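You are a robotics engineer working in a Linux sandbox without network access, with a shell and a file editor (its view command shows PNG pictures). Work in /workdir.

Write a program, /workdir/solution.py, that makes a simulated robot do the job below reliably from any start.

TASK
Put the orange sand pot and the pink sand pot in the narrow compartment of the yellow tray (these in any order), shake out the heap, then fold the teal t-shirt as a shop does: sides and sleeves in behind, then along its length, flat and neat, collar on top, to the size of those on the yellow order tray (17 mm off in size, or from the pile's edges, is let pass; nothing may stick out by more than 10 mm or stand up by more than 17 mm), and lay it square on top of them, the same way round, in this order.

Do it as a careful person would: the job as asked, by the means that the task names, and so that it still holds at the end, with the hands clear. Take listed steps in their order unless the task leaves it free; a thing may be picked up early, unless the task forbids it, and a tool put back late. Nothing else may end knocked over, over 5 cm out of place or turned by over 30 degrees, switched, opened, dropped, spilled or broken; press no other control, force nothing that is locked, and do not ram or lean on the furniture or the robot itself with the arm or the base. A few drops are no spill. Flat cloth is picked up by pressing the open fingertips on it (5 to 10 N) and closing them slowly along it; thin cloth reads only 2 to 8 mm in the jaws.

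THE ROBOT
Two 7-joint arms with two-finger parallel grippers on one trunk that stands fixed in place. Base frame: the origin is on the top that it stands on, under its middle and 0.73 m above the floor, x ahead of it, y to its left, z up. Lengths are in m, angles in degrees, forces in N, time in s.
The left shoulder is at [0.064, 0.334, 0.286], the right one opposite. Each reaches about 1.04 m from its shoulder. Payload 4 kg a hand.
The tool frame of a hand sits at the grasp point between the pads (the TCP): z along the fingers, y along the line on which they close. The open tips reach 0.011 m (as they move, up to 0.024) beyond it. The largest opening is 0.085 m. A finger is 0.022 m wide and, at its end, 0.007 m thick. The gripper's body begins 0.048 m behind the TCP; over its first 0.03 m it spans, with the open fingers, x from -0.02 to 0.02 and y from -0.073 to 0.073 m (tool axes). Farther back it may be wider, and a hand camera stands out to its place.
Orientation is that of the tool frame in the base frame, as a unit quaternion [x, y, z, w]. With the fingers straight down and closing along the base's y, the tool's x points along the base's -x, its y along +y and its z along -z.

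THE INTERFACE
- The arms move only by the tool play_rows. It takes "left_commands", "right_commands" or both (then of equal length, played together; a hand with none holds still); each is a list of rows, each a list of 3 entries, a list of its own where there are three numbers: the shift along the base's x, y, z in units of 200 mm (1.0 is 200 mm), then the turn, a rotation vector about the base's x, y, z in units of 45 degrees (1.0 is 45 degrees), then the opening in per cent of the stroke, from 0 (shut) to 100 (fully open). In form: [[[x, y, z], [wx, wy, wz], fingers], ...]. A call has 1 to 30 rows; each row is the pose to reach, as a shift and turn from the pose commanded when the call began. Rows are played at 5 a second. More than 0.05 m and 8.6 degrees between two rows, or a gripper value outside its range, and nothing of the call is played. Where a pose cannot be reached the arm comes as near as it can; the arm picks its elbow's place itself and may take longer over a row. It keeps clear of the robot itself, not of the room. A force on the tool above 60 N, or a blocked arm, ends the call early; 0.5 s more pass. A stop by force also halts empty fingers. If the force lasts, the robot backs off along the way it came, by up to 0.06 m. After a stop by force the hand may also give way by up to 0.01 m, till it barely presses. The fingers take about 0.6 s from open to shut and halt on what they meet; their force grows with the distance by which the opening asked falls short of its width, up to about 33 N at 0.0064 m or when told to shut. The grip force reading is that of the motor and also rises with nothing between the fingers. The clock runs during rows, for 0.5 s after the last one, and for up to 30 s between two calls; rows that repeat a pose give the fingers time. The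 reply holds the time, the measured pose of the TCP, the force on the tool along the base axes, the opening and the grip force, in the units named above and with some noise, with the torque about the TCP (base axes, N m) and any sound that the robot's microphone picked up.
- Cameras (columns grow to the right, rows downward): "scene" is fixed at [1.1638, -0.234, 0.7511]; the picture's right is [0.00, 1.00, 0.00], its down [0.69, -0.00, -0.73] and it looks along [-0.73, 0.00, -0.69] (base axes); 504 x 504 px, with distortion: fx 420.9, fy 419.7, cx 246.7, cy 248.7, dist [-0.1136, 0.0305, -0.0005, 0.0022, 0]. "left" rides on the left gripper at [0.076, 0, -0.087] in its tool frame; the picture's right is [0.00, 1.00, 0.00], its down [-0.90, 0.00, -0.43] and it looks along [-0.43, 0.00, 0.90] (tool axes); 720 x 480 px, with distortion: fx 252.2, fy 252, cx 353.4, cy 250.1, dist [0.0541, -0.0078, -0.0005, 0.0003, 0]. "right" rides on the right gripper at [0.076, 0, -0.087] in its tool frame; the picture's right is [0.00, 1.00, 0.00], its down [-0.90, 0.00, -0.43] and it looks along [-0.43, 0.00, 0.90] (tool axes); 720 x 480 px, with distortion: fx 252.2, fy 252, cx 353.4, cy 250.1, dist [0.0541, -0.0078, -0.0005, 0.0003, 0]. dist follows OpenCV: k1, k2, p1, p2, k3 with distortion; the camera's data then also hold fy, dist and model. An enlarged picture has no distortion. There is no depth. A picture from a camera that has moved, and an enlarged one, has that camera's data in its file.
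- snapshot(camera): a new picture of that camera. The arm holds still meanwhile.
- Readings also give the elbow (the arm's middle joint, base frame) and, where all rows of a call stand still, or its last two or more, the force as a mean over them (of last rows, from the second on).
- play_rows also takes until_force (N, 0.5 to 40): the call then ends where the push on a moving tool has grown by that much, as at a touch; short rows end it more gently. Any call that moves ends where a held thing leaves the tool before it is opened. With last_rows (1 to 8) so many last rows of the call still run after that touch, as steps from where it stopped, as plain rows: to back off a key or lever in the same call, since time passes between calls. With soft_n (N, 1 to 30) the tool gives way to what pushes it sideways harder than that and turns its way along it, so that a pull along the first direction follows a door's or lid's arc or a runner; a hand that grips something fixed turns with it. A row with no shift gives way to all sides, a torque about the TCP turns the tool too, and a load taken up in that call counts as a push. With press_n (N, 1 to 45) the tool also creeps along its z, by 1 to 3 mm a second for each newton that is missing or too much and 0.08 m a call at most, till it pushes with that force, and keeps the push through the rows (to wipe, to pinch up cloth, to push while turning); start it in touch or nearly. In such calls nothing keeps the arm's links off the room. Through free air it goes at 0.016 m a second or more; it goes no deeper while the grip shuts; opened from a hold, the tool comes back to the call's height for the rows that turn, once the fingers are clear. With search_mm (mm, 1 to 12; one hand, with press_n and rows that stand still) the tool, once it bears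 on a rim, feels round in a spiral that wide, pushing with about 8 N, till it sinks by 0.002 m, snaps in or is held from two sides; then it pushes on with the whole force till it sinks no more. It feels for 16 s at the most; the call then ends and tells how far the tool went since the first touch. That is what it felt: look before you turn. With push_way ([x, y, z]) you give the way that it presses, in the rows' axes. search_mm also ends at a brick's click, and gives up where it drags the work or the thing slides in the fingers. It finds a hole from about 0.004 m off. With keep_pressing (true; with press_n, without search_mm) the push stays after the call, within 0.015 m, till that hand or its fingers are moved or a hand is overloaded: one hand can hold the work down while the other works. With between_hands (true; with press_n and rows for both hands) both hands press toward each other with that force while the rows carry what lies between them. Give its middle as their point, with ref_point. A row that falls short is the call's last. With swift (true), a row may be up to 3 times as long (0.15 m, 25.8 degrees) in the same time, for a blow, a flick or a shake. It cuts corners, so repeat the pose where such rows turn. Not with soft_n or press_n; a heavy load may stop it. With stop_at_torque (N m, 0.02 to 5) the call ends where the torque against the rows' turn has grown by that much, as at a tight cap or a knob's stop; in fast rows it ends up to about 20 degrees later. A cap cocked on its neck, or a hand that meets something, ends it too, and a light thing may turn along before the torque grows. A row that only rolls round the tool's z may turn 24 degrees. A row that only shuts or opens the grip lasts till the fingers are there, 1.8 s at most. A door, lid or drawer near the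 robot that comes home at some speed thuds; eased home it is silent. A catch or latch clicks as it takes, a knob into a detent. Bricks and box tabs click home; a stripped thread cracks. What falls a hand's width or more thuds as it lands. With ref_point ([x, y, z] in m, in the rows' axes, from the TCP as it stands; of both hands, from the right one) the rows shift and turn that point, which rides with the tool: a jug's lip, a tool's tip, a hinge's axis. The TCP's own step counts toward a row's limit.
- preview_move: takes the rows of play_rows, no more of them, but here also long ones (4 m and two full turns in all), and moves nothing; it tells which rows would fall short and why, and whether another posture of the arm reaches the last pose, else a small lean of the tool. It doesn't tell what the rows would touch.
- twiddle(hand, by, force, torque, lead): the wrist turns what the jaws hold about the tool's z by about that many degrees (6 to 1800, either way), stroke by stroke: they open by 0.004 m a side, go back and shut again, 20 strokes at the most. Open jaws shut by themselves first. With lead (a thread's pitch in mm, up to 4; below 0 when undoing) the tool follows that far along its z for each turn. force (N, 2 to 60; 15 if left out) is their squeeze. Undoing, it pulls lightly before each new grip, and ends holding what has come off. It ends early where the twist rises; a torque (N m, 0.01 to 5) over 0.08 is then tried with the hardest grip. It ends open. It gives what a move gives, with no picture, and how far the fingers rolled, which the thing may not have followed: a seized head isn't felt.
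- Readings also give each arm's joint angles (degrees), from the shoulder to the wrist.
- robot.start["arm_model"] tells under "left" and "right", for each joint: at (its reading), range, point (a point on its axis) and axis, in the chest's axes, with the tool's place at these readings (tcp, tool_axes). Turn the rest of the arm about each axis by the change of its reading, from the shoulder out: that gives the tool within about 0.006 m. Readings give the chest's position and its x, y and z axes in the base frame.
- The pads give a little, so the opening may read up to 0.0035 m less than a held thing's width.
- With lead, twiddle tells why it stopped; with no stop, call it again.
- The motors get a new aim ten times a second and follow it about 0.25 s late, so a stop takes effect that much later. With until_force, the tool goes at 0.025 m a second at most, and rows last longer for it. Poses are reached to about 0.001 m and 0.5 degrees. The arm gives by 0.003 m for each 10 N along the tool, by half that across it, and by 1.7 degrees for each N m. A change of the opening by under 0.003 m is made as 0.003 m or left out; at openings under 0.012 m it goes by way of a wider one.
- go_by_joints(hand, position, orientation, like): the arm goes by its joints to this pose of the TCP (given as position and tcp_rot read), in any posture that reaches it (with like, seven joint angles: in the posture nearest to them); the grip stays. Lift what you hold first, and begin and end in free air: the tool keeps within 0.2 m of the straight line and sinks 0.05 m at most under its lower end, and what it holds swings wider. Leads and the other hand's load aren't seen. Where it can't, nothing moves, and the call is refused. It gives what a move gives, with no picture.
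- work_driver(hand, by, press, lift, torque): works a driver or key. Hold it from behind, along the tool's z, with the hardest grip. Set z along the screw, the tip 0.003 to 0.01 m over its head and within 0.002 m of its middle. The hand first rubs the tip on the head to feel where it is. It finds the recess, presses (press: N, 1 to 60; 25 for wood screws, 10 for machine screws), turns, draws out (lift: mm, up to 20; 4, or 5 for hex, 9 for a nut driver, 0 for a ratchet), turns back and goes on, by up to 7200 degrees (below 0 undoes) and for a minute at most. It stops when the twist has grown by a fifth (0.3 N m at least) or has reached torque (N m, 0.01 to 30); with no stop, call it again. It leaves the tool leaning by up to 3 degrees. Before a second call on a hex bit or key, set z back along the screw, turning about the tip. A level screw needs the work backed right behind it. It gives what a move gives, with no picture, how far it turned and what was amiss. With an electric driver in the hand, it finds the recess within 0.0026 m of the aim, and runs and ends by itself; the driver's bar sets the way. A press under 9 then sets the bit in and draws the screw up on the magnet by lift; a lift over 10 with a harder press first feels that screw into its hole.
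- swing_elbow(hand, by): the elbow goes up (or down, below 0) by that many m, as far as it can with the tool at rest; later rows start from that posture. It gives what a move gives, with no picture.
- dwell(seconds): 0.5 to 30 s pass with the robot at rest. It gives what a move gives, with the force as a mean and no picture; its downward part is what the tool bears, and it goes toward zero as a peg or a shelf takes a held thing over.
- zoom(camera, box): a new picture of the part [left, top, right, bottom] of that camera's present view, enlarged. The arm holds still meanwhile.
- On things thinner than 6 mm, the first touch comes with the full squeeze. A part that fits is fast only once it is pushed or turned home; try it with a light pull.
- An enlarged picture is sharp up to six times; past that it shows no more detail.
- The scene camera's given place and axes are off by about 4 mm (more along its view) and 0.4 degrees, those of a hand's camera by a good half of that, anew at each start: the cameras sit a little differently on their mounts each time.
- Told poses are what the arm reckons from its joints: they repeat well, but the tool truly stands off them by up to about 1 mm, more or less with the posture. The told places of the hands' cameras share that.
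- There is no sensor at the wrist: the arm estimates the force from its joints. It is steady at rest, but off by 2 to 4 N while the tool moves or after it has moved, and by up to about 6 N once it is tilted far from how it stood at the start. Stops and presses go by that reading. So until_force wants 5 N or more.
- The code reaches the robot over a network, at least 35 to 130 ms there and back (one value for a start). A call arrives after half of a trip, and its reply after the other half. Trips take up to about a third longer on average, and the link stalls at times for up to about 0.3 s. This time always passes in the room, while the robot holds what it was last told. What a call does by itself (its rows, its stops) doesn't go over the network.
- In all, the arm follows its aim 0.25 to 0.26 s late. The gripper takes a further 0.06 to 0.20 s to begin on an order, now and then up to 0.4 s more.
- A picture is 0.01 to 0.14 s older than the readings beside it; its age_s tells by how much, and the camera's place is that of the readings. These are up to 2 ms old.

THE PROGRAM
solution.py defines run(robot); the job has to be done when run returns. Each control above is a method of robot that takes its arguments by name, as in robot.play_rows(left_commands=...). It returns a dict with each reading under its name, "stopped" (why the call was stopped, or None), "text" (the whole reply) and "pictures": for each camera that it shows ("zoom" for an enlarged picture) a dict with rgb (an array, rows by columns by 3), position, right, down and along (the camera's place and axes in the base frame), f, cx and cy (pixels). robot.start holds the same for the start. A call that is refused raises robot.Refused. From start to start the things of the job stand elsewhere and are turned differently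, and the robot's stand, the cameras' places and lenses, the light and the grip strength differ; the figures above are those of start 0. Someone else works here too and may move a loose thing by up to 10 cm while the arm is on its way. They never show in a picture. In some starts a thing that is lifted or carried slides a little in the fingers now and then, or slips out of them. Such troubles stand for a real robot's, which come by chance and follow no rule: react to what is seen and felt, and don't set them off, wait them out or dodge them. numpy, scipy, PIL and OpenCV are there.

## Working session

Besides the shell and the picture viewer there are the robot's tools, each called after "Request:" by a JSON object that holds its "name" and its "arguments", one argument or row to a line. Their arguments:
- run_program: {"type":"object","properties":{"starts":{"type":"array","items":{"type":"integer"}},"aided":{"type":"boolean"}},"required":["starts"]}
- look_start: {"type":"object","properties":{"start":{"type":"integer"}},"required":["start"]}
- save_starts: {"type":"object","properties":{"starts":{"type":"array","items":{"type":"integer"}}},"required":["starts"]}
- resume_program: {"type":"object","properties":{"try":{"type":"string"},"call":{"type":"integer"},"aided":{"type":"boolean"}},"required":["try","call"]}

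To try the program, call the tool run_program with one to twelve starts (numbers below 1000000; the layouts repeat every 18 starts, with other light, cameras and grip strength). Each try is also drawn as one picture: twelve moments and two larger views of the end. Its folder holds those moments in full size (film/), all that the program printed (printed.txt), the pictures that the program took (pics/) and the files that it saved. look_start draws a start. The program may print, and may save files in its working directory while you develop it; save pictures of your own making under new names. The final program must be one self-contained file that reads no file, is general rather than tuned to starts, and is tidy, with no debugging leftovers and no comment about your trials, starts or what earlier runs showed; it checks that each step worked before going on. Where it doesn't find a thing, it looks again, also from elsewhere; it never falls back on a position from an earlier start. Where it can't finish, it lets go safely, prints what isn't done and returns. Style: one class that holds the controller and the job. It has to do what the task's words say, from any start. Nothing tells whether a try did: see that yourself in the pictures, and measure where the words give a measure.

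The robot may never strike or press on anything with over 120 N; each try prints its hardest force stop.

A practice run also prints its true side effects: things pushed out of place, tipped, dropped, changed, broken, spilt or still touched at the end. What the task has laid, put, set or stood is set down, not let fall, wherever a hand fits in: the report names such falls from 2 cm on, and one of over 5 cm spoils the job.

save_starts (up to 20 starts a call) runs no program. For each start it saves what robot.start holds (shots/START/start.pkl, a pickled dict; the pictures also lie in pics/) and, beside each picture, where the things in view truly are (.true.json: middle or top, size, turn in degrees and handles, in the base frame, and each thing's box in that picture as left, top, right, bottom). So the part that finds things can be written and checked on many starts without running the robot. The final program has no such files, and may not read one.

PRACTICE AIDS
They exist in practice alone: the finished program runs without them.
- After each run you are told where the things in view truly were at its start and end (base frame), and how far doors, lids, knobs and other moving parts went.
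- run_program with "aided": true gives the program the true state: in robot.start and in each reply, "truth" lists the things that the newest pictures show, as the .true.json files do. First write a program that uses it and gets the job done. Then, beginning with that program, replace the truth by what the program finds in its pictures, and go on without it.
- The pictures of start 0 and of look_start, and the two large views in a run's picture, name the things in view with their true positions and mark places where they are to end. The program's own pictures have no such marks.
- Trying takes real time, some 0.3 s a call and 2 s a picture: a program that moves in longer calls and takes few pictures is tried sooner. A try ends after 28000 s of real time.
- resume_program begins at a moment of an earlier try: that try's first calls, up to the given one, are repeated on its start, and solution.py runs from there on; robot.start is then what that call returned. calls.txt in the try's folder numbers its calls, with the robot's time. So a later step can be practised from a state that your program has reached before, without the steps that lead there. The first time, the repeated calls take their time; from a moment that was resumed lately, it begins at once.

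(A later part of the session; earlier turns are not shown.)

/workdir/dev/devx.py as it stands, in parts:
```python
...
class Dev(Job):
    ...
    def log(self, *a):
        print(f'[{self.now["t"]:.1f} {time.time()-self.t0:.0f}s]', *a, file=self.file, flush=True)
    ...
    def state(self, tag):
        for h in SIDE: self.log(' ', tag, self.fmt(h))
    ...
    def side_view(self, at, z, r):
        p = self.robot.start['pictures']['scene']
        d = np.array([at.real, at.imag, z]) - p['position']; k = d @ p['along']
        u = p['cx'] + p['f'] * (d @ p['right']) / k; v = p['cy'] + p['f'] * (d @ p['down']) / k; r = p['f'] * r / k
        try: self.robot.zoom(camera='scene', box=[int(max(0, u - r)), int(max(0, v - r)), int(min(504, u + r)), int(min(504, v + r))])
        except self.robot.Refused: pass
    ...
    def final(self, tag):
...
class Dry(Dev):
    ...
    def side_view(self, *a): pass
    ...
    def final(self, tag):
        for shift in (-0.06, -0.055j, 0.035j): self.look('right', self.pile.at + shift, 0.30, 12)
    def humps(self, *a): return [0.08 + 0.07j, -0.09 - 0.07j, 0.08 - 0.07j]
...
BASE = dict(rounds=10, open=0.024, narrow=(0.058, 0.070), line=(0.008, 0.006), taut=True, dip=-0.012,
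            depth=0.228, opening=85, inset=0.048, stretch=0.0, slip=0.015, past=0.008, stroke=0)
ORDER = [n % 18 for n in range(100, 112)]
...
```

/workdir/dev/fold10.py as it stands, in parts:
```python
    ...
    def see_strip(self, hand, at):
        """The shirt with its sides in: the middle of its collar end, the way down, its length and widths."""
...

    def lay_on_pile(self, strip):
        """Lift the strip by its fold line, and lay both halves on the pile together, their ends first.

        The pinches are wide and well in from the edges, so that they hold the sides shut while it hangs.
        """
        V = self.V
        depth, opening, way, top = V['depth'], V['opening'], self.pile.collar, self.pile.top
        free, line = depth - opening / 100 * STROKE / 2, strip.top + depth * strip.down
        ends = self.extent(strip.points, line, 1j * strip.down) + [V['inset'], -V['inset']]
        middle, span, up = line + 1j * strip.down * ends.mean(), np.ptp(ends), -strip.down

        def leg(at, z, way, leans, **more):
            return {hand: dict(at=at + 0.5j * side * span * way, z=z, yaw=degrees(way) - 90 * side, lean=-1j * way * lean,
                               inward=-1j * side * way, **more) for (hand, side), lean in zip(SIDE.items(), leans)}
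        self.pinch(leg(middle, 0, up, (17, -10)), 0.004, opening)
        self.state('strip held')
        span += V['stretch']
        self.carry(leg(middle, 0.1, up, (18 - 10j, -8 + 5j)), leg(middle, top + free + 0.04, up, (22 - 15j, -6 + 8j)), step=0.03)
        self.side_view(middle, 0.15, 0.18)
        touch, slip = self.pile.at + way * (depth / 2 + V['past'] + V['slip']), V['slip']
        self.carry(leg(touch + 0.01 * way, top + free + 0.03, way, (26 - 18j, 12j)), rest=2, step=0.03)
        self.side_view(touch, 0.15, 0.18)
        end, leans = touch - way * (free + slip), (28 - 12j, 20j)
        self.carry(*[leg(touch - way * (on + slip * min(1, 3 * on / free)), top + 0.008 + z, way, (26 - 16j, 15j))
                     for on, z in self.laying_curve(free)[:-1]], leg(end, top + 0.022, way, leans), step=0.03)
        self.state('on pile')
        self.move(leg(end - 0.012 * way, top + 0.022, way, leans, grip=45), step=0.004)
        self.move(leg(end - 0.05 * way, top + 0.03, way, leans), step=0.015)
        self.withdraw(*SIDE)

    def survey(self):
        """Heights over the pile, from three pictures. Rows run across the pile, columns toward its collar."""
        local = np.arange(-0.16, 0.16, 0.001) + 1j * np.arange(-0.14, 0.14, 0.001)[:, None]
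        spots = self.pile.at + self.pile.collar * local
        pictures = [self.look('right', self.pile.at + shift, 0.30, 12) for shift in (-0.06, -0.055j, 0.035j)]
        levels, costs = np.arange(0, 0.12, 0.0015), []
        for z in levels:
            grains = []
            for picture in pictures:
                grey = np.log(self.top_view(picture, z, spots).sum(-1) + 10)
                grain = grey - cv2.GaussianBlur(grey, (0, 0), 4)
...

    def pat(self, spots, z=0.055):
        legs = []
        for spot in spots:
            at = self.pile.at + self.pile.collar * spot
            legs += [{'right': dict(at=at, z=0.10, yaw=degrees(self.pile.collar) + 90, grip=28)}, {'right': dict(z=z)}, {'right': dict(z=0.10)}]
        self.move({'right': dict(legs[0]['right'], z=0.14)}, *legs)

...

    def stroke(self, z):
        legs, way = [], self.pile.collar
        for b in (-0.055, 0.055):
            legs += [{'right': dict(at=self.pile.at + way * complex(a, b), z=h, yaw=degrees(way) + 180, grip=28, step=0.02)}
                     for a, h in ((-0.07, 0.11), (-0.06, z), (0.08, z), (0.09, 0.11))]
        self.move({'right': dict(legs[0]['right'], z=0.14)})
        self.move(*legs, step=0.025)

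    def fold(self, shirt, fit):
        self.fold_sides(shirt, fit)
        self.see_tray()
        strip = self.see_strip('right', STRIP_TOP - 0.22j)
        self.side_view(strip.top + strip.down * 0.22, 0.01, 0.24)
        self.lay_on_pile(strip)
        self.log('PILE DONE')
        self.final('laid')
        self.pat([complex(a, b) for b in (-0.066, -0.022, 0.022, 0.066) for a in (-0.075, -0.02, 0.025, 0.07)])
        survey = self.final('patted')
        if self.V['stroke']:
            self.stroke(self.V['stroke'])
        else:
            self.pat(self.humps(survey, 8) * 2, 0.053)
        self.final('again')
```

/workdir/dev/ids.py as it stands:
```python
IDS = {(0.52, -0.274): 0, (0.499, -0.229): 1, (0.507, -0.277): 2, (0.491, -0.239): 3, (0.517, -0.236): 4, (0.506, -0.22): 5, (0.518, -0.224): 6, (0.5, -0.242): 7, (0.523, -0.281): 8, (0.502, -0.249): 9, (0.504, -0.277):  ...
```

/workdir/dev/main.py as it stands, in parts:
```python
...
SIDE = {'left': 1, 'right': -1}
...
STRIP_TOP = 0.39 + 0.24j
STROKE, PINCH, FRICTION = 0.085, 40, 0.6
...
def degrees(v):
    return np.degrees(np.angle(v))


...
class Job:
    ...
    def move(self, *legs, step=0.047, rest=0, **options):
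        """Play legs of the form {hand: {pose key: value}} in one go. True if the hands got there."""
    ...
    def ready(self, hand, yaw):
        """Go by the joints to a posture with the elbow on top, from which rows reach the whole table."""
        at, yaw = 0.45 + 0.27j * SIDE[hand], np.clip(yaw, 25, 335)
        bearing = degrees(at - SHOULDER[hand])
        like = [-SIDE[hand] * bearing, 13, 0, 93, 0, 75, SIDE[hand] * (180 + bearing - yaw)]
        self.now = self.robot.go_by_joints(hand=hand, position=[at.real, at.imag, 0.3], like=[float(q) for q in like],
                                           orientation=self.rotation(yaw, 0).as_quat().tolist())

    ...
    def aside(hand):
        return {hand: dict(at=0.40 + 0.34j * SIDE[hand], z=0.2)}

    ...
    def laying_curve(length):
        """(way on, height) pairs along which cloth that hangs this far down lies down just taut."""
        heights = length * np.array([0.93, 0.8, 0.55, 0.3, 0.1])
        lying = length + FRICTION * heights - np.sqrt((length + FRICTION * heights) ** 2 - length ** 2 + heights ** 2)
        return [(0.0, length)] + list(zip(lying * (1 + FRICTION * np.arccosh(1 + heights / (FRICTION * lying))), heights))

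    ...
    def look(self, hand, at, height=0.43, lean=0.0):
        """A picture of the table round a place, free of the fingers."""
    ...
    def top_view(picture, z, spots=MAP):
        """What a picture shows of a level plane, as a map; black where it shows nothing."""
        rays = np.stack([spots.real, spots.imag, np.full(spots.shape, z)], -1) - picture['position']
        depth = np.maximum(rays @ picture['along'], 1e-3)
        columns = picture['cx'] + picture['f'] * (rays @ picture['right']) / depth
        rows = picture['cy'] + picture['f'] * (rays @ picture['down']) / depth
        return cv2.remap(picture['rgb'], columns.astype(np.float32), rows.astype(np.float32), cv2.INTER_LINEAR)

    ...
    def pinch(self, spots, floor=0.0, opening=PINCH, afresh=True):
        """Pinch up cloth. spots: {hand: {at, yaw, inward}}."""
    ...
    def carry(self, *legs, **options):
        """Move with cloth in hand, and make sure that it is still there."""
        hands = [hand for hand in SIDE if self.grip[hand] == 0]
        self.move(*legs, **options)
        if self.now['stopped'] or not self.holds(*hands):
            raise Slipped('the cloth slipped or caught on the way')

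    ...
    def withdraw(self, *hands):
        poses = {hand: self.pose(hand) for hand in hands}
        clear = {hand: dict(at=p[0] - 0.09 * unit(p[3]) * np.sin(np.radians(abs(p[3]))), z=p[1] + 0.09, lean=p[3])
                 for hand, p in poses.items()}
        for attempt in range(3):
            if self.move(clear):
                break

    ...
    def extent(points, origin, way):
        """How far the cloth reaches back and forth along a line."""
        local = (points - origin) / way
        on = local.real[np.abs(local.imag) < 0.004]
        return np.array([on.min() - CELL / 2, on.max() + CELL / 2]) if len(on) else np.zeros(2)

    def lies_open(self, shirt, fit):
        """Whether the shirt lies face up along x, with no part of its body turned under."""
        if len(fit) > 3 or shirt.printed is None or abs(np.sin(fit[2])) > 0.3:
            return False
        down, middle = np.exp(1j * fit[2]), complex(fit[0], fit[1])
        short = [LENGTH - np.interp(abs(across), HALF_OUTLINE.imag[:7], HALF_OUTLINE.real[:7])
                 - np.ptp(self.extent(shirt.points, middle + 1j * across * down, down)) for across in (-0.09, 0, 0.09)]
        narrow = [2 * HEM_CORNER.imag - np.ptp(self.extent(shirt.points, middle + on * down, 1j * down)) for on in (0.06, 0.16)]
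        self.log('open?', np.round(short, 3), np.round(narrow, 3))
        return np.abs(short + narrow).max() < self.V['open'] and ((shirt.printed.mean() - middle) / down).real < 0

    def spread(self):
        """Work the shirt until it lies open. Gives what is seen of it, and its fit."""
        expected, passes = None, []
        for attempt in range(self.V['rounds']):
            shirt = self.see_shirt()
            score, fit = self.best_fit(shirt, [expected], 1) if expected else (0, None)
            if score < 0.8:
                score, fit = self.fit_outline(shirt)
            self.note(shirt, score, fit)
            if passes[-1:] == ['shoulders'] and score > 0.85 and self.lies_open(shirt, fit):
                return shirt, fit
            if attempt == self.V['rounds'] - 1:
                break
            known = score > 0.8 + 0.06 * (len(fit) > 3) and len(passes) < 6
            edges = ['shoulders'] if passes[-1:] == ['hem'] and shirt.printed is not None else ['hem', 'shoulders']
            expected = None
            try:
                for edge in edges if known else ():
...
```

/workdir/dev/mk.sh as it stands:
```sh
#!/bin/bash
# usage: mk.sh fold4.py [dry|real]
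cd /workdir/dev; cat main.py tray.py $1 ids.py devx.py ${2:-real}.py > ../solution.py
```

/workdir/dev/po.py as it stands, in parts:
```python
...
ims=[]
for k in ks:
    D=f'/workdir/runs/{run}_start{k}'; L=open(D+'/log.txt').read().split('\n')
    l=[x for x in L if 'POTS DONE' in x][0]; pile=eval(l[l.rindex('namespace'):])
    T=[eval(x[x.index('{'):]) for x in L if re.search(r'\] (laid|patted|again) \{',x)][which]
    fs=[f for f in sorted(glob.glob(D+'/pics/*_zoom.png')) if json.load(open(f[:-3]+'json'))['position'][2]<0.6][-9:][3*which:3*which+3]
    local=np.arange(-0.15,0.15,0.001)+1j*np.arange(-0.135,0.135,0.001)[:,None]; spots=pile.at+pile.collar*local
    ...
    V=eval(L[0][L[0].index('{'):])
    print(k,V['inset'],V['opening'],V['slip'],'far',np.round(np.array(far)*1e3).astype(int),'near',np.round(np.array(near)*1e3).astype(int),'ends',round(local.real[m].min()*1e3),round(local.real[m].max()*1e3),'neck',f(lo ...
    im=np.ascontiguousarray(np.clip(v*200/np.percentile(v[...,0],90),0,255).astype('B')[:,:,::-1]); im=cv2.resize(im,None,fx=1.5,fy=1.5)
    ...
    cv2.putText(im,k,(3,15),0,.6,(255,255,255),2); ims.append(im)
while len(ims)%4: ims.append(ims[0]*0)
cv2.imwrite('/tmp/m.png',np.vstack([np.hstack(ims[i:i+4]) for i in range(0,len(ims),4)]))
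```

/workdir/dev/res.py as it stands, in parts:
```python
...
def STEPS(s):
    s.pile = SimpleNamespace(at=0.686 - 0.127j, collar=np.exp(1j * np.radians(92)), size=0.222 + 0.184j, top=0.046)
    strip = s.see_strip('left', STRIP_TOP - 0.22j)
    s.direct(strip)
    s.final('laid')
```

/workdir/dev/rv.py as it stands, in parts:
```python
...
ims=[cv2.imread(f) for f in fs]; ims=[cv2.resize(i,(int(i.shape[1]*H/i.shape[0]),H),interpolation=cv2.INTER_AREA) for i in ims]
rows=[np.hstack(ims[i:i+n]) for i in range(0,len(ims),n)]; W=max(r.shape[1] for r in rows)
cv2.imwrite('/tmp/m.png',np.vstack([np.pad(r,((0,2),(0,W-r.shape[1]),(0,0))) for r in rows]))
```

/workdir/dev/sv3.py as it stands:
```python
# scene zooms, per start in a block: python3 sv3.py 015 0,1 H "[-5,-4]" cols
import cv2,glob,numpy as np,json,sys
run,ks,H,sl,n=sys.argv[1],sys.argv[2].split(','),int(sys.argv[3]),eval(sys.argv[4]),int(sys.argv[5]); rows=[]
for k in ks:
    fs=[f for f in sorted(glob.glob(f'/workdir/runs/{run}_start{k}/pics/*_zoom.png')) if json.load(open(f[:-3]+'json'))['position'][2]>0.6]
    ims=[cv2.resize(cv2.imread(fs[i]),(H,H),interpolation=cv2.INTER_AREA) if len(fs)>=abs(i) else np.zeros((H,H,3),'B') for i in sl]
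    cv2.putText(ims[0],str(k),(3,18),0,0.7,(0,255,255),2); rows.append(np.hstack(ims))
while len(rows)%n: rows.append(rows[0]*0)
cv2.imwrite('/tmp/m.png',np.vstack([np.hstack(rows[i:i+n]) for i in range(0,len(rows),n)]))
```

View /tmp/m.png

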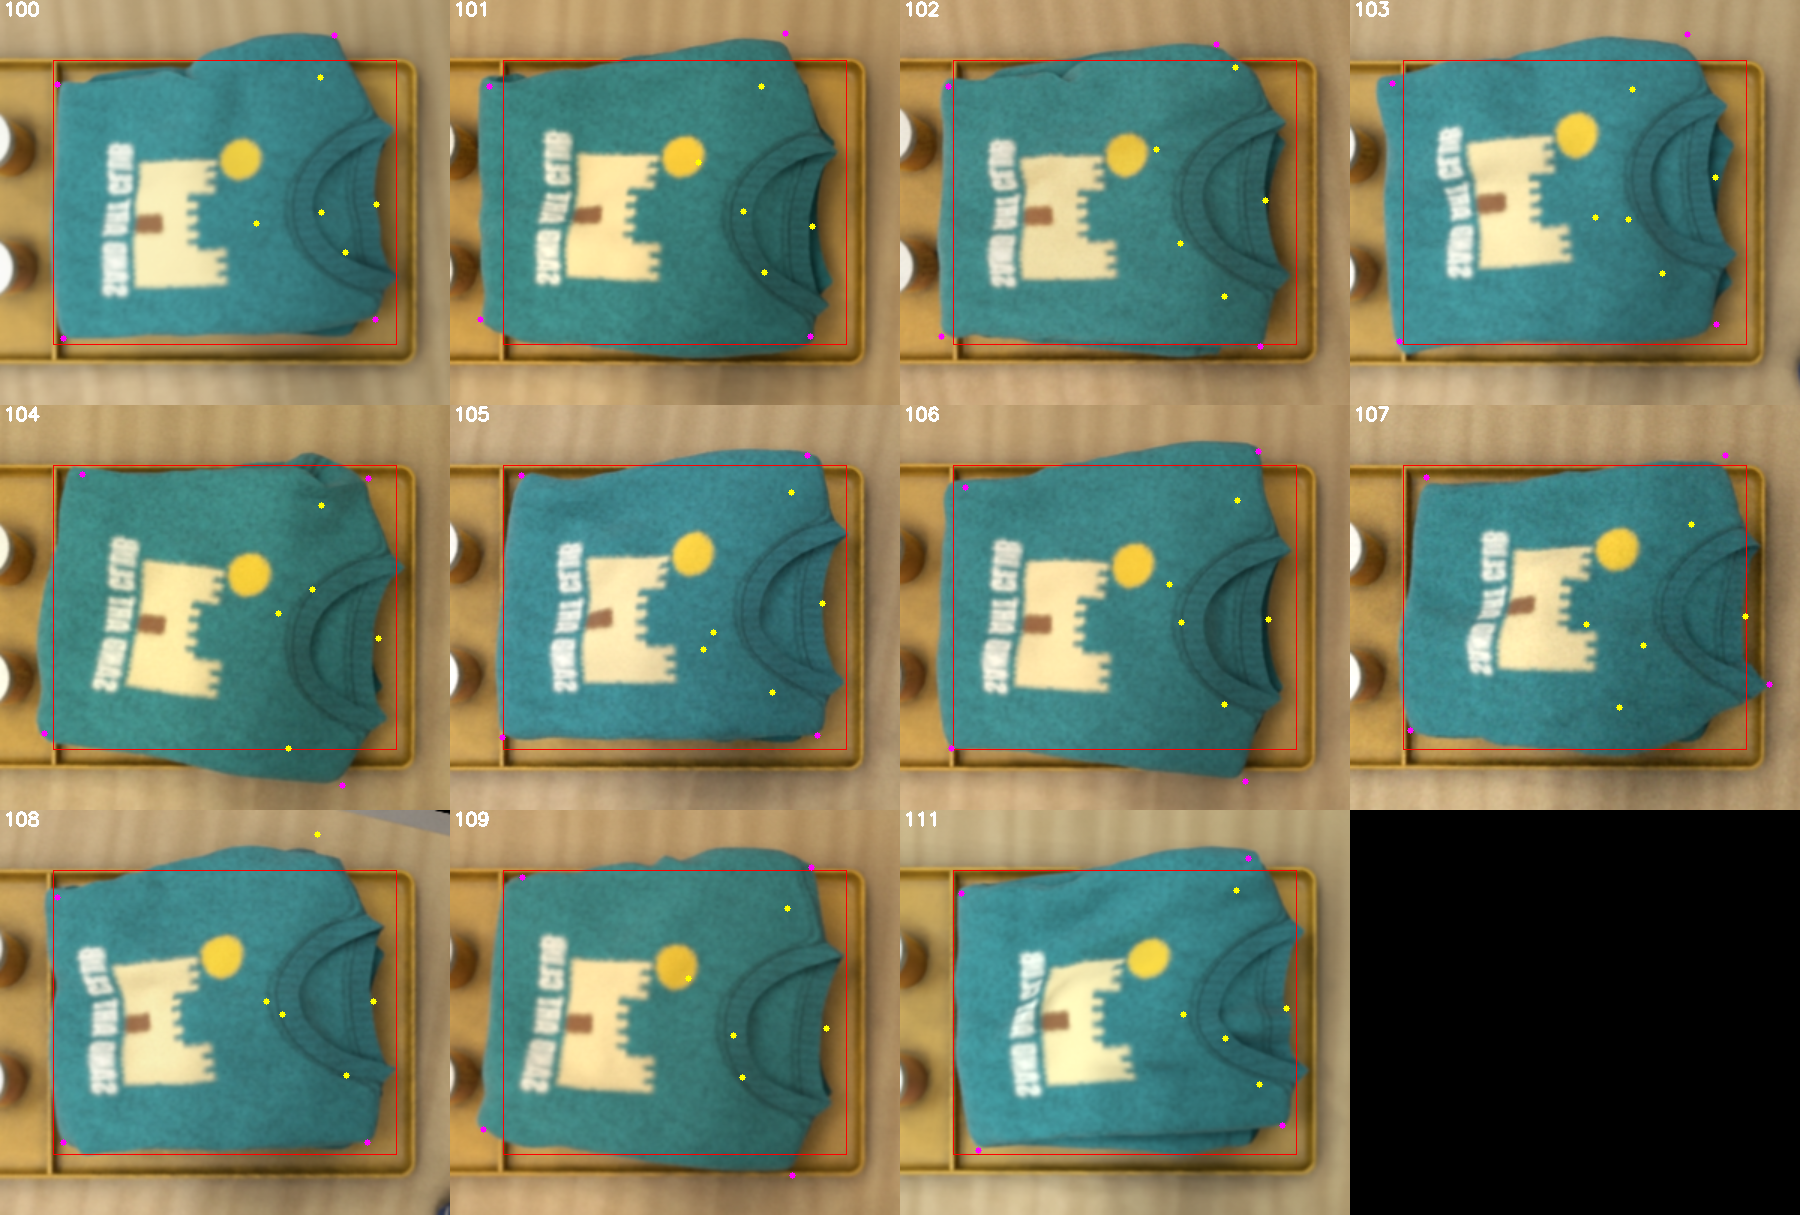

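```bash
cd /workdir/dev; cat res.py; cat cl2.py; sed -n 125,150p ../runs/025_start106/calls.txt | cut -c1-110; grep -n "] strip " ../runs/025_start106/log.txt | cut -c1-80; cat t5.py; cat dry.py
```

```text
def run(robot):
    import traceback
    pics = {c: robot.snapshot(camera=c)['pictures'][c] for c in ('left', 'right', 'scene')}
    start = dict(robot.dwell(seconds=0.5), pictures=pics)
    class R:
        def __getattr__(s, k): return start if k == 'start' else getattr(robot, k)
    s = Dev(R())
    s.V = dict(BASE); s.log(0, s.V)
    s.grip = {h: 100.0 if start[h + '_finger_gap'] > 0.08 else 40.0 for h in SIDE}
    try:
        STEPS(s)
    except Exception:
        s.say(traceback.format_exc()[-400:])
    s.say('done')

def STEPS(s):
    s.pile = SimpleNamespace(at=0.686 - 0.127j, collar=np.exp(1j * np.radians(92)), size=0.222 + 0.184j, top=0.046)
    strip = s.see_strip('left', STRIP_TOP - 0.22j)
    s.direct(strip)
    s.final('laid')
import sys; sys.path[:0]=['/workdir','/workdir/dev']
import numpy as np, mock, solution as S
J=S.Job.__new__(S.Job)
def clear(pl,pr):
    pl=J.within_reach('left',pl); pr=J.within_reach('right',pr)
    (a,ra),(b,rb)=[mock.balls(h,*J.tool(p)) for h,p in (('left',pl),('right',pr))]
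    return (np.linalg.norm(a[:,None]-b,axis=-1)-ra[:,None]-rb).min(),pl[3],pr[3]
piles=[(0.685-0.124j,3),(0.772-0.102j,0),(0.744-0.134j,4),(0.77-0.115j,-13),(0.39-0.15j,0)]
for name,(on,z) in dict(end=(0.05,0.06),touch=(-0.13,0.23)).items():
  print(name)
  for L,R in [(12-15j,-8+15j),(12-8j,-8+8j),(19-12j,0+12j),(19-18j,0+15j),(25-15j,0+10j),(15-22j,0+20j)]:
    out=[]
    for at,t in piles:
        way=1j*np.exp(1j*np.radians(t)); ac=-1j*way; m=at+way*on
        c,l,r=clear(np.array([m-0.075*ac,z,270+t,L*ac,0]),np.array([m+0.075*ac,z,90+t,R*ac,0]))
        out.append(f'{c*1e3:4.0f} L{(l/ac).real:3.0f},{(l/ac).imag:3.0f} R{(r/ac).real:3.0f},{(r/ac).imag:3.0f}')
    print(f'{str(L):9} {str(R):9}',' | '.join(out))
125 274.0 s play_rows
126 274.1 s zoom
127 274.9 s play_rows
128 276.3 s play_rows
129 276.4 s zoom
130 277.4 s zoom
131 284.1 s play_rows
132 290.7 s play_rows
133 292.7 s play_rows
134 293.5 s play_rows
135 295.5 s play_rows
136 295.6 s zoom
137 296.4 s play_rows
138 297.8 s play_rows
139 297.9 s zoom
140 298.7 s play_rows
141 300.1 s play_rows
142 300.2 s zoom
143 303.9 s play_rows
144 310.5 s play_rows
145 311.3 s play_rows
146 314.3 s play_rows
147 314.4 s zoom
148 315.2 s play_rows
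149 316.4 s play_rows
150 316.5 s zoom
148:[236.3 972s] strip (0.388+0.232j) -88.9 len 0.438 widths [0.172, 0.178, 0.18
import sys,os; sys.path[:0]=['/workdir','/workdir/dev']; os.chdir('/workdir/tmp')
import solution as S, mock
for i in map(int,sys.argv[1:]):
    print('=====',i); m=mock.Mock(i); S.run(m,0.0); print(m.st['t'],m.n); os.system('grep -E "] pass|SHORT|strip|refit" log.txt | cut -c1-200')

def run(robot, floor=0.125):
    s = Dry(robot); s.floor = floor
    me = IDS[tuple(s.thing('orange sand pot')['centre'][:2])]
    s.V = variant(me); s.log(me, s.V)
    s.true_pile(); s.script(me)
    s.ready('right',180); s.ready('left',90)
    shirt, fit = s.spread()
    s.fold(shirt, fit)
    s.say('done')
```

```bash
cd /workdir/dev; grep -n " 23[3-7]\.[0-9] s" ../runs/025_start106/calls.txt; grep -h "POTS DONE" ../runs/025_start106/log.txt | cut -c 200-600; cat mock.py | head -70
python3 - <<'E'
s=open('fold10.py').read()
a=s.index('    def lay_on_pile'); b=s.index('    def pat(')
new='''    def lay_on_pile(self, strip):
        """Lift the strip by its fold line, and lay both halves on the pile together, their ends first.

        The pinches are wide and well in from the edges, so that they hold the sides shut while it hangs.
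        """
        V = self.V
        depth, opening, way, top = V['depth'], V['opening'], self.pile.collar, self.pile.top
        free, line = depth - opening / 100 * STROKE / 2, strip.top + depth * strip.down
        ends = self.extent(strip.points, line, 1j * strip.down) + [V['inset'], -V['inset']]
        middle, span, up = line + 1j * strip.down * ends.mean(), np.ptp(ends), -strip.down

        def leg(at, z, way, leans, **more):
            return {hand: dict(at=at + 0.5j * side * span * way, z=z, yaw=degrees(way) - 90 * side, lean=-1j * way * lean,
                               inward=-1j * side * way, **more) for (hand, side), lean in zip(SIDE.items(), leans)}
        spots = leg(middle, 0, up, V['lean0'])
        if V['lean0'][1] > -10:
            self.ready('left', spots['left']['yaw'])
            self.pinch({'right': spots['right']}, 0.004, opening)
            self.move({'right': leg(middle, 0.012, up, (0, V['lean0'][0] - 27))['right']})
            self.pinch({'left': spots['left']}, 0.004, opening)
        else:
            self.pinch(spots, 0.004, opening)
        self.state('strip held')
        span += V['stretch']
        self.carry(leg(middle, 0.1, up, (18 - 10j, -8 + 5j)), leg(middle, top + free + 0.04, up, (22 - 15j, -6 + 8j)), step=0.03)
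        self.side_view(middle, 0.15, 0.18)
        touch, slip = self.pile.at + way * (depth / 2 + V['past'] + V['slip']), V['slip']
        self.carry(leg(touch + 0.01 * way, top + free + 0.03, way, (26 - 18j, 12j)), rest=2, step=0.03)
        self.side_view(touch, 0.15, 0.18)
        end, leans = touch - way * (free + slip), (28 - 12j, 20j)
        self.carry(*[leg(touch - way * (on + slip * min(1, 3 * on / free)), top + 0.008 + z, way, (26 - 16j, 15j))
                     for on, z in self.laying_curve(free)[:-1]], leg(end, top + 0.022, way, leans), step=0.03)
        self.state('on pile')
        self.move(leg(end - 0.012 * way, top + 0.022, way, leans, grip=45), step=0.004)
        self.move(leg(end - 0.05 * way, top + 0.03, way, leans), step=0.015)
        self.withdraw(*SIDE)

    def survey(self):
        """Heights over the pile, from three pictures. Rows run across the pile, columns toward its collar."""
        local = np.arange(-0.16, 0.16, 0.001) + 1j * np.arange(-0.14, 0.14, 0.001)[:, None]
        spots = self.pile.at + self.pile.collar * local
        pictures = [self.look('right', self.pile.at + shift, 0.30, 12) for shift in (-0.02 - 0.06j, -0.02 + 0.06j, 0.03)]
        levels, costs = np.arange(0, 0.12, 0.0015), []
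        for z in levels:
            grains = []
            for picture in pictures:
                grey = np.log(self.top_view(picture, z, spots).sum(-1) + 10)
                grain = grey - cv2.GaussianBlur(grey, (0, 0), 4)
                grains.append(grain / np.sqrt(cv2.GaussianBlur(grain ** 2, (0, 0), 4) + 1e-6))
            costs.append(cv2.GaussianBlur(np.var(grains, axis=0), (0, 0), 4))
        heights = cv2.medianBlur(np.argmin(costs, axis=0).astype(np.uint8), 11) * levels[1]
        return SimpleNamespace(local=local, heights=heights, view=self.top_view(pictures[-1], 0.06, spots))

'''
s=s[:a]+new+s[b:]
a=s.index('    def stroke'); b=s.index('    def fold(self')
s=s[:a]+s[b:]
s=s.replace('''        if self.V['stroke']:
            self.stroke(self.V['stroke'])
        else:
            self.pat(self.humps(survey, 8) * 2, 0.053)
''','''        self.pat(self.humps(survey, 8), 0.053)
''')
open('fold11.py','w').write(s)
s=open('devx.py').read()
s=s.replace("past=0.008, stroke=0)","past=0.010, lean0=(17, -10))")
s=s.replace("for shift in (-0.06, -0.055j, 0.035j)","for shift in (-0.02 - 0.06j, -0.02 + 0.06j, 0.03)")
open('devx.py','w').write(s)
s=open('res.py').read()
s=s[:s.index('def STEPS')]+'''def STEPS(s):
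    s.V.update(slip=0.015, inset=0.055, lean0=(17, 12))
    s.pile = SimpleNamespace(at=PILE[0], collar=PILE[1], size=0.222 + 0.184j, top=0.046)
    s.log('POTS DONE', s.pile)
    strip = s.see_strip('right', STRIP_TOP - 0.22j)
    s.lay_on_pile(strip)
    s.final('laid')
'''
open('res.py','w').write(s)
E
sed -n '/def pinch(self, spots, floor/,/raise Slipped/p' main.py | head -8
```

```text
101:101 233.3 s play_rows
102:102 233.4 s zoom
103:103 234.3 s play_rows
104:104 236.3 s play_rows
105:105 236.4 s zoom
106:106 236.5 s zoom
ar=np.float64(0.60293017578125), narrow=np.complex128(0.7220463595796065-0.29368229747064256j)) namespace(at=np.complex128(0.7370645464887018-0.11720935247819386j), size=(0.223647135078528+0.18443064563415923j), top=0.046, collar=np.complex128(0.08136193071778733+0.9966846222473489j))
import numpy as np, pickle, json
from scipy.spatial.transform import Rotation as Rot
class Refused(Exception): pass
SH = {'left': np.array([0.064, 0.334, 0.286]), 'right': np.array([0.064, -0.334, 0.286])}
def margins(h, p, r):
    z = r.apply([0, 0, 1]); w = p - 0.3095 * z - SH[h]; d = np.linalg.norm(w)
    if not 0.15 < d < 0.733: return d, 180, 0, w + SH[h], SH[h]
    u = w / d; up = np.array([0, 0, 1.0]) - u * u[2]; up /= np.linalg.norm(up)
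    a = (0.421 ** 2 - 0.314 ** 2 + d * d) / (2 * d); e = a * u + np.sqrt(0.421 ** 2 - a * a) * up
    f = w - e; n = np.cross(up, u); x = r.apply([1, 0, 0])
    ref = -np.cross(n, z); q7 = np.degrees(np.arctan2(x @ np.cross(z, ref), x @ ref))
    return d, np.degrees(np.arccos(f @ z / 0.314)), q7, w + SH[h], e + SH[h]
def balls(h, p, r):
    d, q6, q7, w, e = margins(h, p, r)
    B = [(SH[h] + (e - SH[h]) * t, 0.05) for t in np.linspace(0, 1, 8)] + [(e + (w - e) * t, 0.045) for t in np.linspace(0, 1, 8)]
    B += [(p + r.apply([0, 0, -k]), 0.043) for k in np.linspace(0.09, 0.3, 7)] + [(p + r.apply([0.076, 0, -0.087]), 0.022), (p + r.apply([0.05, 0, -0.17]), 0.03)]
    B += [(p + r.apply([0, k, -0.06]), 0.02) for k in (-0.045, 0, 0.045)] + [(SH[h] * [1, 1, k], 0.05) for k in (0.1, 0.4, 0.7)]
    return np.array([b[0] for b in B]), np.array([b[1] for b in B])
class Mock:
    Refused = Refused
    def __init__(s, i):
        s.start = pickle.load(open(f'/workdir/shots/{i}/start.pkl', 'rb'))
        s.start['truth'] = json.load(open(f'/workdir/shots/{i}/pics/000_scene.true.json'))['things']
        s.st = dict(s.start); s.n = 0
    def reply(s):
        s.n += 1
        return dict(s.st, stopped=None)
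    def go_by_joints(s, hand, position, orientation, like=None):
        s.st[hand + '_position'] = position; s.st[hand + '_tcp_rot'] = orientation; return s.reply()
    def play_rows(s, left_commands=None, right_commands=None, **kw):
        import traceback
        who = [f.name for f in traceback.extract_stack() if f.name not in ('move', 'play_rows', '<module>', 'run')][-2:]
        tr = {}; warn = {}
        if left_commands and right_commands: assert len(left_commands) == len(right_commands)
        for h, rows in (('left', left_commands), ('right', right_commands)):
            if not rows: continue
            assert 1 <= len(rows) <= 30
            json.dumps(rows)
            p0 = np.array(s.st[h + '_position']); r0 = Rot.from_quat(s.st[h + '_tcp_rot']); pp, rr = p0, r0
            m = 3 if kw.get('swift') else 1
            tr[h] = []
            for d, w, g in rows:
                p = p0 + 0.2 * np.array(d); r = Rot.from_rotvec(np.radians(45 * np.array(w))) * r0
                assert np.linalg.norm(p - pp) <= 0.05 * m and np.degrees((r * rr.inv()).magnitude()) <= 8.6 * m and 0 <= g <= 100, (h, p - pp, np.degrees((r * rr.inv()).magnitude()))
                pp, rr = p, r; tr[h].append((p, r))
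                dd, q6, q7, w, e = margins(h, p, r)
                if not (0.247 < dd < 0.728 and q6 < 114): warn['reach' + h] = (p.round(3), round(dd, 3), round(q6))
                if abs(q7) > 168: warn['q7' + h] = (p.round(3), round(q7))
                if h == 'left' and max(e[1], w[1]) > 0.40: warn['wall'] = (p.round(3), e.round(2), w.round(2))
            s.st[h + '_position'] = pp.tolist(); s.st[h + '_tcp_rot'] = rr.as_quat().tolist(); s.st[h + '_finger_gap'] = max(0.004, g * 0.00085)
            n = len(rows)
        worst = 0.025
        for k in range(n):
            (a, ra), (b, rb) = [balls(h, *(tr[h][k] if h in tr else (np.array(s.st[h + '_position']), Rot.from_quat(s.st[h + '_tcp_rot'])))) for h in ('left', 'right')]
            D = np.linalg.norm(a[:, None] - b, axis=-1) - ra[:, None] - rb
            if D.min() < worst: worst = D.min(); warn['arms'] = (round(float(worst), 3), tuple(int(v) for v in np.unravel_index(D.argmin(), D.shape)), a[16].round(2), b[16].round(2))
        if warn: print('  !!', s.n, who, warn)
        s.st['t'] += 0.2 * n + 0.6
        return s.reply()
    def snapshot(s, camera): return s.reply()
    def dwell(s, seconds): return s.reply()
    def zoom(s, camera, box):
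        r = s.reply(); r['pictures'] = {'zoom': s.start['pictures'][camera]}; return r
    def pinch(self, spots, floor=0.0, opening=PINCH, afresh=True):
        """Pinch up cloth. spots: {hand: {at, yaw, inward}}."""
        for hand, spot in spots.items():
            if afresh and not self.holds(OTHER[hand]):
                self.ready(hand, spot['yaw'])
        for attempt in range(3):
            spots = {hand: {**spot, 'at': spot['at'] + (0.007 * spot['inward'] if attempt else 0)} for hand, spot in spots.items()}
            above = {hand: dict(spot, z=floor + (0.05 if attempt else 0.11), grip=opening + 8 * attempt) for hand, spot in spots.items()}
```

```bash
cd /workdir/dev; python3 - <<'E'
s=open('fold11.py').read()
s=s.replace("""            self.ready('left', spots['left']['yaw'])
            self.pinch({'right': spots['right']}, 0.004, opening)
""","""            self.move(self.aside('right'))
            self.ready('left', spots['left']['yaw'])
            self.move({'left': dict(spots['left'], at=middle - 0.11 + 0.1j, z=0.13, lean=10)})
            self.pinch({'right': spots['right']}, 0.004, opening)
""")
open('fold11.py','w').write(s)
E
sed -i 's/lean0=(17, -10))/lean0=(17, 12))/' devx.py; ./mk.sh fold11.py dry; python3 t5.py 0 | grep -v "'wall'\|] strip\|] pass\|q7left\|q7right\|strip held"
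sed -i 's/at=PILE\[0\], collar=PILE\[1\]/at=0.7371 - 0.1172j, collar=0.08136 + 0.99668j/' res.py; ./mk.sh fold11.py res
```

```text
===== 0
done
184.60000000000005 122
```

Request:
{"name": "resume_program", "arguments": {
  "try": "025_start106",
  "call": 103,
  "aided": true
}}

```text
start 106: the program ran to its end; ended at 297 s after 38 calls; force stops 0; side effects: none; picture: runs/026_start106/film.png
truly, at the start (base frame, m): orange sand pot middle [0.5, -0.282, 0.022], turned 5.0 degrees; narrow compartment of the yellow tray top [0.721, -0.29, 0.004], turned -5.0 degrees; pink sand pot middle [0.505, -0.157, 0.022], turned -7.0 degrees; teal t-shirt middle [0.235, -0.159, 0.032], its own corners (two of the hem, then the upper outer ends) [[0.239, -0.238, 0.001], [0.23, -0.166, 0.001], [0.333, -0.11, 0.001], [0.158, -0.214, 0.001]], the middle of its top edge [0.257, -0.075, 0.005], 20% lying open; folded teal t-shirt middle [0.737, -0.113, 0.035], turned -4.0 degrees
truly, at the end (base frame, m): orange sand pot middle [0.767, -0.296, 0.026], turned 5.0 degrees; narrow compartment of the yellow tray top [0.721, -0.29, 0.004], turned -5.0 degrees; pink sand pot middle [0.678, -0.288, 0.026], turned -8.0 degrees; teal t-shirt middle [0.738, -0.129, 0.063], its own corners (two of the hem, then the upper outer ends) [[0.699, -0.058, 0.05], [0.795, -0.039, 0.058], [0.709, -0.079, 0.076], [0.736, -0.094, 0.055]], the middle of its top edge [0.752, -0.03, 0.047], 27% lying open; folded teal t-shirt middle [0.737, -0.113, 0.035], turned -4.0 degrees; folded teal t-shirt middle [0.735, -0.115, 0.014], turned -5.0 degrees; yellow order tray middle [0.732, -0.155, 0.008], turned -5.0 degrees; batik mat middle [0.692, 0.18, 0.024], its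 own corners [[0.651, 0.261, 0.001], [0.79, 0.179, 0.003], [0.74, 0.237, 0.023], [0.625, 0.121, 0.001]], 22% lying open
done
```

```bash
cd /workdir/dev; python3 - <<'E'
s=open('po.py').read()
s=s.replace("for k in ks:\n    D=f'/workdir/runs/{run}_start{k}'","for k in ks:\n    D=f'/workdir/runs/{run}_start{k}' if '_' not in k else '/workdir/runs/'+k.replace('_','_start')")
s=s.replace("[-9:][3*which:3*which+3]","[-3*len(TT):][3*which:3*which+3]")
s=s.replace("T=[eval(x[x.index('{'):]) for x in L if re.search(r'\\] (laid|patted|again) \\{',x)][which]","TT=[eval(x[x.index('{'):]) for x in L if re.search(r'\\] (laid|patted|again) \\{',x)]\n    if len(TT)<=which: continue\n    T=TT[which]")
s=s.replace("while len(ims)%4: ims.append(ims[0]*0)","n=min(4,len(ims))\nwhile len(ims)%n: ims.append(ims[0]*0)").replace("ims[i:i+4]) for i in range(0,len(ims),4)","ims[i:i+n]) for i in range(0,len(ims),n)")
open('po.py','w').write(s)
E
python3 po.py x 025_106,026_106 0; cp /tmp/m.png /tmp/a.png; python3 sv3.py 026 106 405 "[0,1,2]" 1; grep "held\|SHORT\|on pile" ../runs/026_start106/log.txt | cut -c1-170; python3 -c "
import cv2,numpy as np
a=cv2.imread('/tmp/a.png');b=cv2.imread('/tmp/m.png');v=cv2.imread('/workdir/runs/026_start106/v02.png')
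W=1540;p=lambda i:np.pad(i,((0,405-i.shape[0]),(0,0),(0,0)))
r=np.hstack([a,p(v)]);cv2.imwrite('/tmp/m.png',np.vstack([r,np.pad(b,((0,0),(0,r.shape[1]-b.shape[1]),(0,0)))]))"
```

```text
025_106 0.055 85 0.015 far [ 89  99 107 111 113 112] near [ 85  89  98 102 105  84] ends -124 113 neck (98,1) hem (64,56) (75,-71) corners (-99,-85) (93,-111) (83,107) (-112,89) 0.085
026_106 0.048 85 0.015 far [89 91 96 97 96 96] near [78 82 87 89 88 85] ends -126 116 neck (88,-8) hem (56,43) (83,-51) corners (102,-97) (90,89) (-119,78) (-95,-84) 0.087
[265.6 100s]   strip held l (0.360,0.001,0.0079) yaw 1 lean (18,-0) gap 0.008 F [-1.2, -1.6, 7.6] q [60, 38, 2, 119, 47, 19, 76] el [0.2, 0.11, 0.62]
[265.6 100s]   strip held r (0.425,0.003,0.0083) yaw 181 lean (-10,-1) gap 0.0064 F [0.7, -0.5, 0.8] q [30, 51, -14, 85, 6, 53, -43] el [0.34, -0.17, 0.55]
[277.3 194s]   on pile l (0.697,-0.181,0.0687) yaw -5 lean (27,-14) gap 0.0076 F [0.6, -1.6, 2.8] q [40, 61, -2, 55, 15, 36, 134] el [0.34, 0.1, 0.49]
[277.3 194s]   on pile r (0.766,-0.187,0.0674) yaw 175 lean (2,20) gap 0.0064 F [0.9, -0.8, 0.1] q [-2, 69, -18, 34, -3, 75, -8] el [0.45, -0.35, 0.44]
```

View /tmp/m.png

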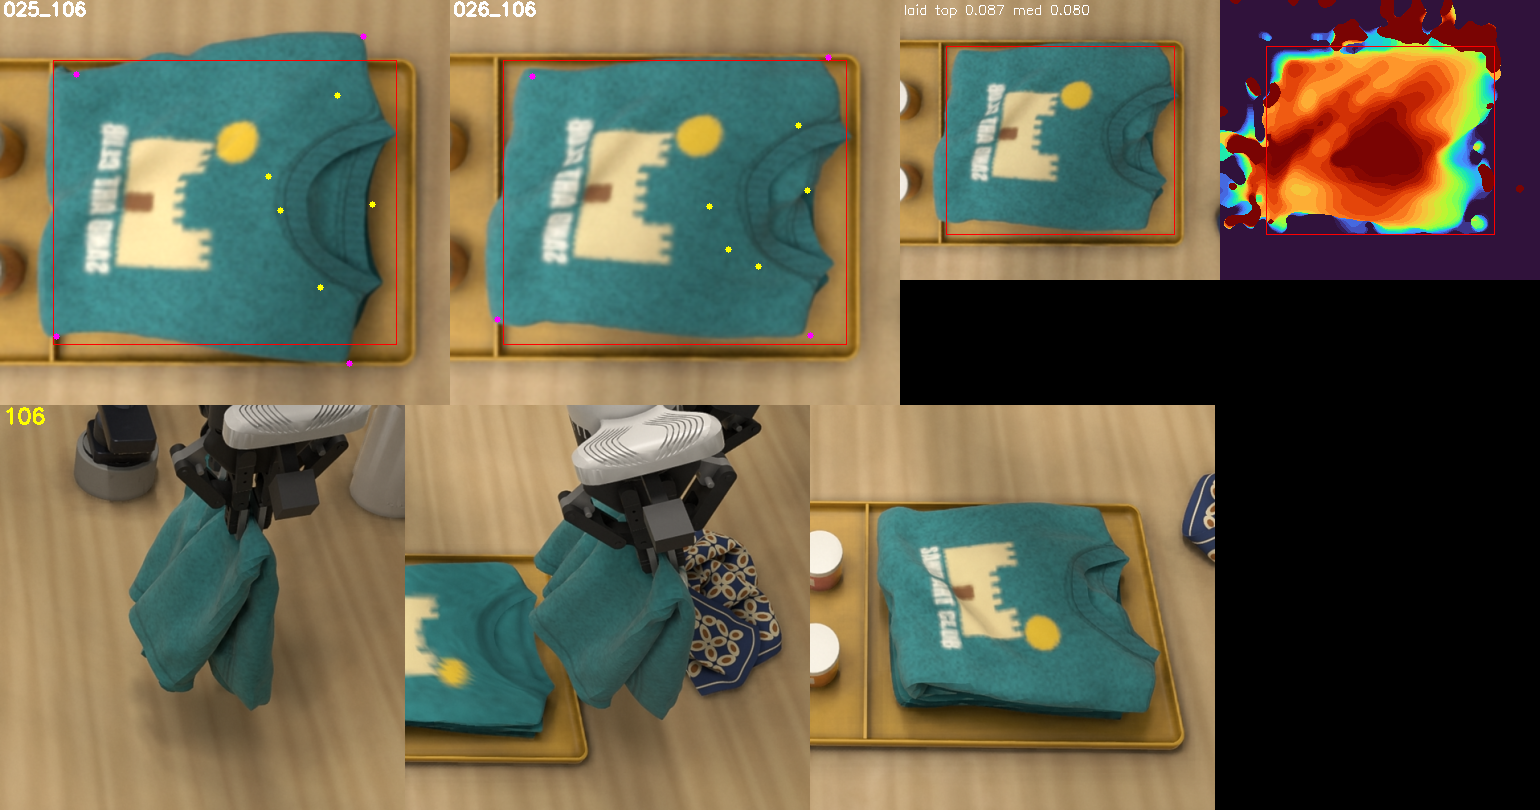

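```bash
cd /workdir/dev; python3 - <<'E'
s=open('fold11.py').read()
s=s.replace("""        def leg(at, z, way, leans, **more):
            return {hand: dict(at=at + 0.5j * side * span * way, z=z,""","""        def leg(at, z, way, leans, **more):
            return {hand: dict(at=at + side * (0.5j * span + skew) * way, z=z,""")
s=s.replace("        spots = leg(middle, 0, up, V['lean0'])","        skew = 0\n        spots = leg(middle, 0, up, V['lean0'])")
s=s.replace("        span += V['stretch']\n","        skew = V['skew']\n")
open('fold11.py','w').write(s)
s=open('devx.py').read()
a=s.index('BASE = '); 
s=s[:a]+'''BASE = dict(rounds=16, open=0.024, narrow=(0.052, 0.064), line=(0.011, 0.009), taut=True, dip=-0.012,
            depth=0.228, opening=85, inset=0.048, skew=0.004, slip=0.03, past=0.010, lean0=(17, 8))
ORDER = [n % 18 for n in range(112, 124)]
def variant(me):
    i = ORDER.index(me) if me in ORDER else me % 12
    V = dict(BASE)
    V['lean0'] = (17, [3, 8, 13][i % 3])
    V['slip'] = [0.025, 0.05][i // 3 % 2]
    if i >= 6: V['narrow'], V['line'] = (0.046, 0.055), (0.014, 0.012)
    return V
'''
open('devx.py','w').write(s)
s=open('main.py').read()
s=s.replace("def lies_open(self, shirt, fit):","def lies_open(self, shirt, fit, leeway):").replace(".max() < self.V['open'] and",".max() < leeway and")
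s=s.replace("self.lies_open(shirt, fit):","self.lies_open(shirt, fit, 0.02 + 0.006 * passes.count('shoulders')):")
open('main.py','w').write(s)
s=open('po.py').read()
s=s.replace("print(k,V['inset'],V['opening'],V['slip'],","print(k,V.get('lean0'),V['slip'],V['narrow'][0],")
open('po.py','w').write(s)
E
./mk.sh fold11.py dry; python3 t5.py 4 5 6 7 8 9 10 11 12 13 14 15 | grep -v "'wall'\|] strip\|] pass\|q7left\|q7right\|strip held" | tr '\n' ' '; ./mk.sh fold11.py; grep -c "class Dry" ../solution.py; tail -5 ../solution.py
```

```text
===== 4 done 183.60000000000005 122 ===== 5 done 183.80000000000007 122 ===== 6 done 184.60000000000008 122 ===== 7 done 183.20000000000007 122 ===== 8 done 184.20000000000007 122 ===== 9 done 182.80000000000007 122 ===== 10 done 183.80000000000004 122 ===== 11 done 183.00000000000006 122 ===== 12 done 183.80000000000004 122 ===== 13 done 183.60000000000008 122 ===== 14 done 184.20000000000007 122 ===== 15 done 183.60000000000008 122 1
        shirt, fit = s.spread(); s.log('SPREAD DONE')
        s.fold(shirt, fit)
    except Exception:
        s.say(traceback.format_exc()[-300:])
    s.say('done')
```

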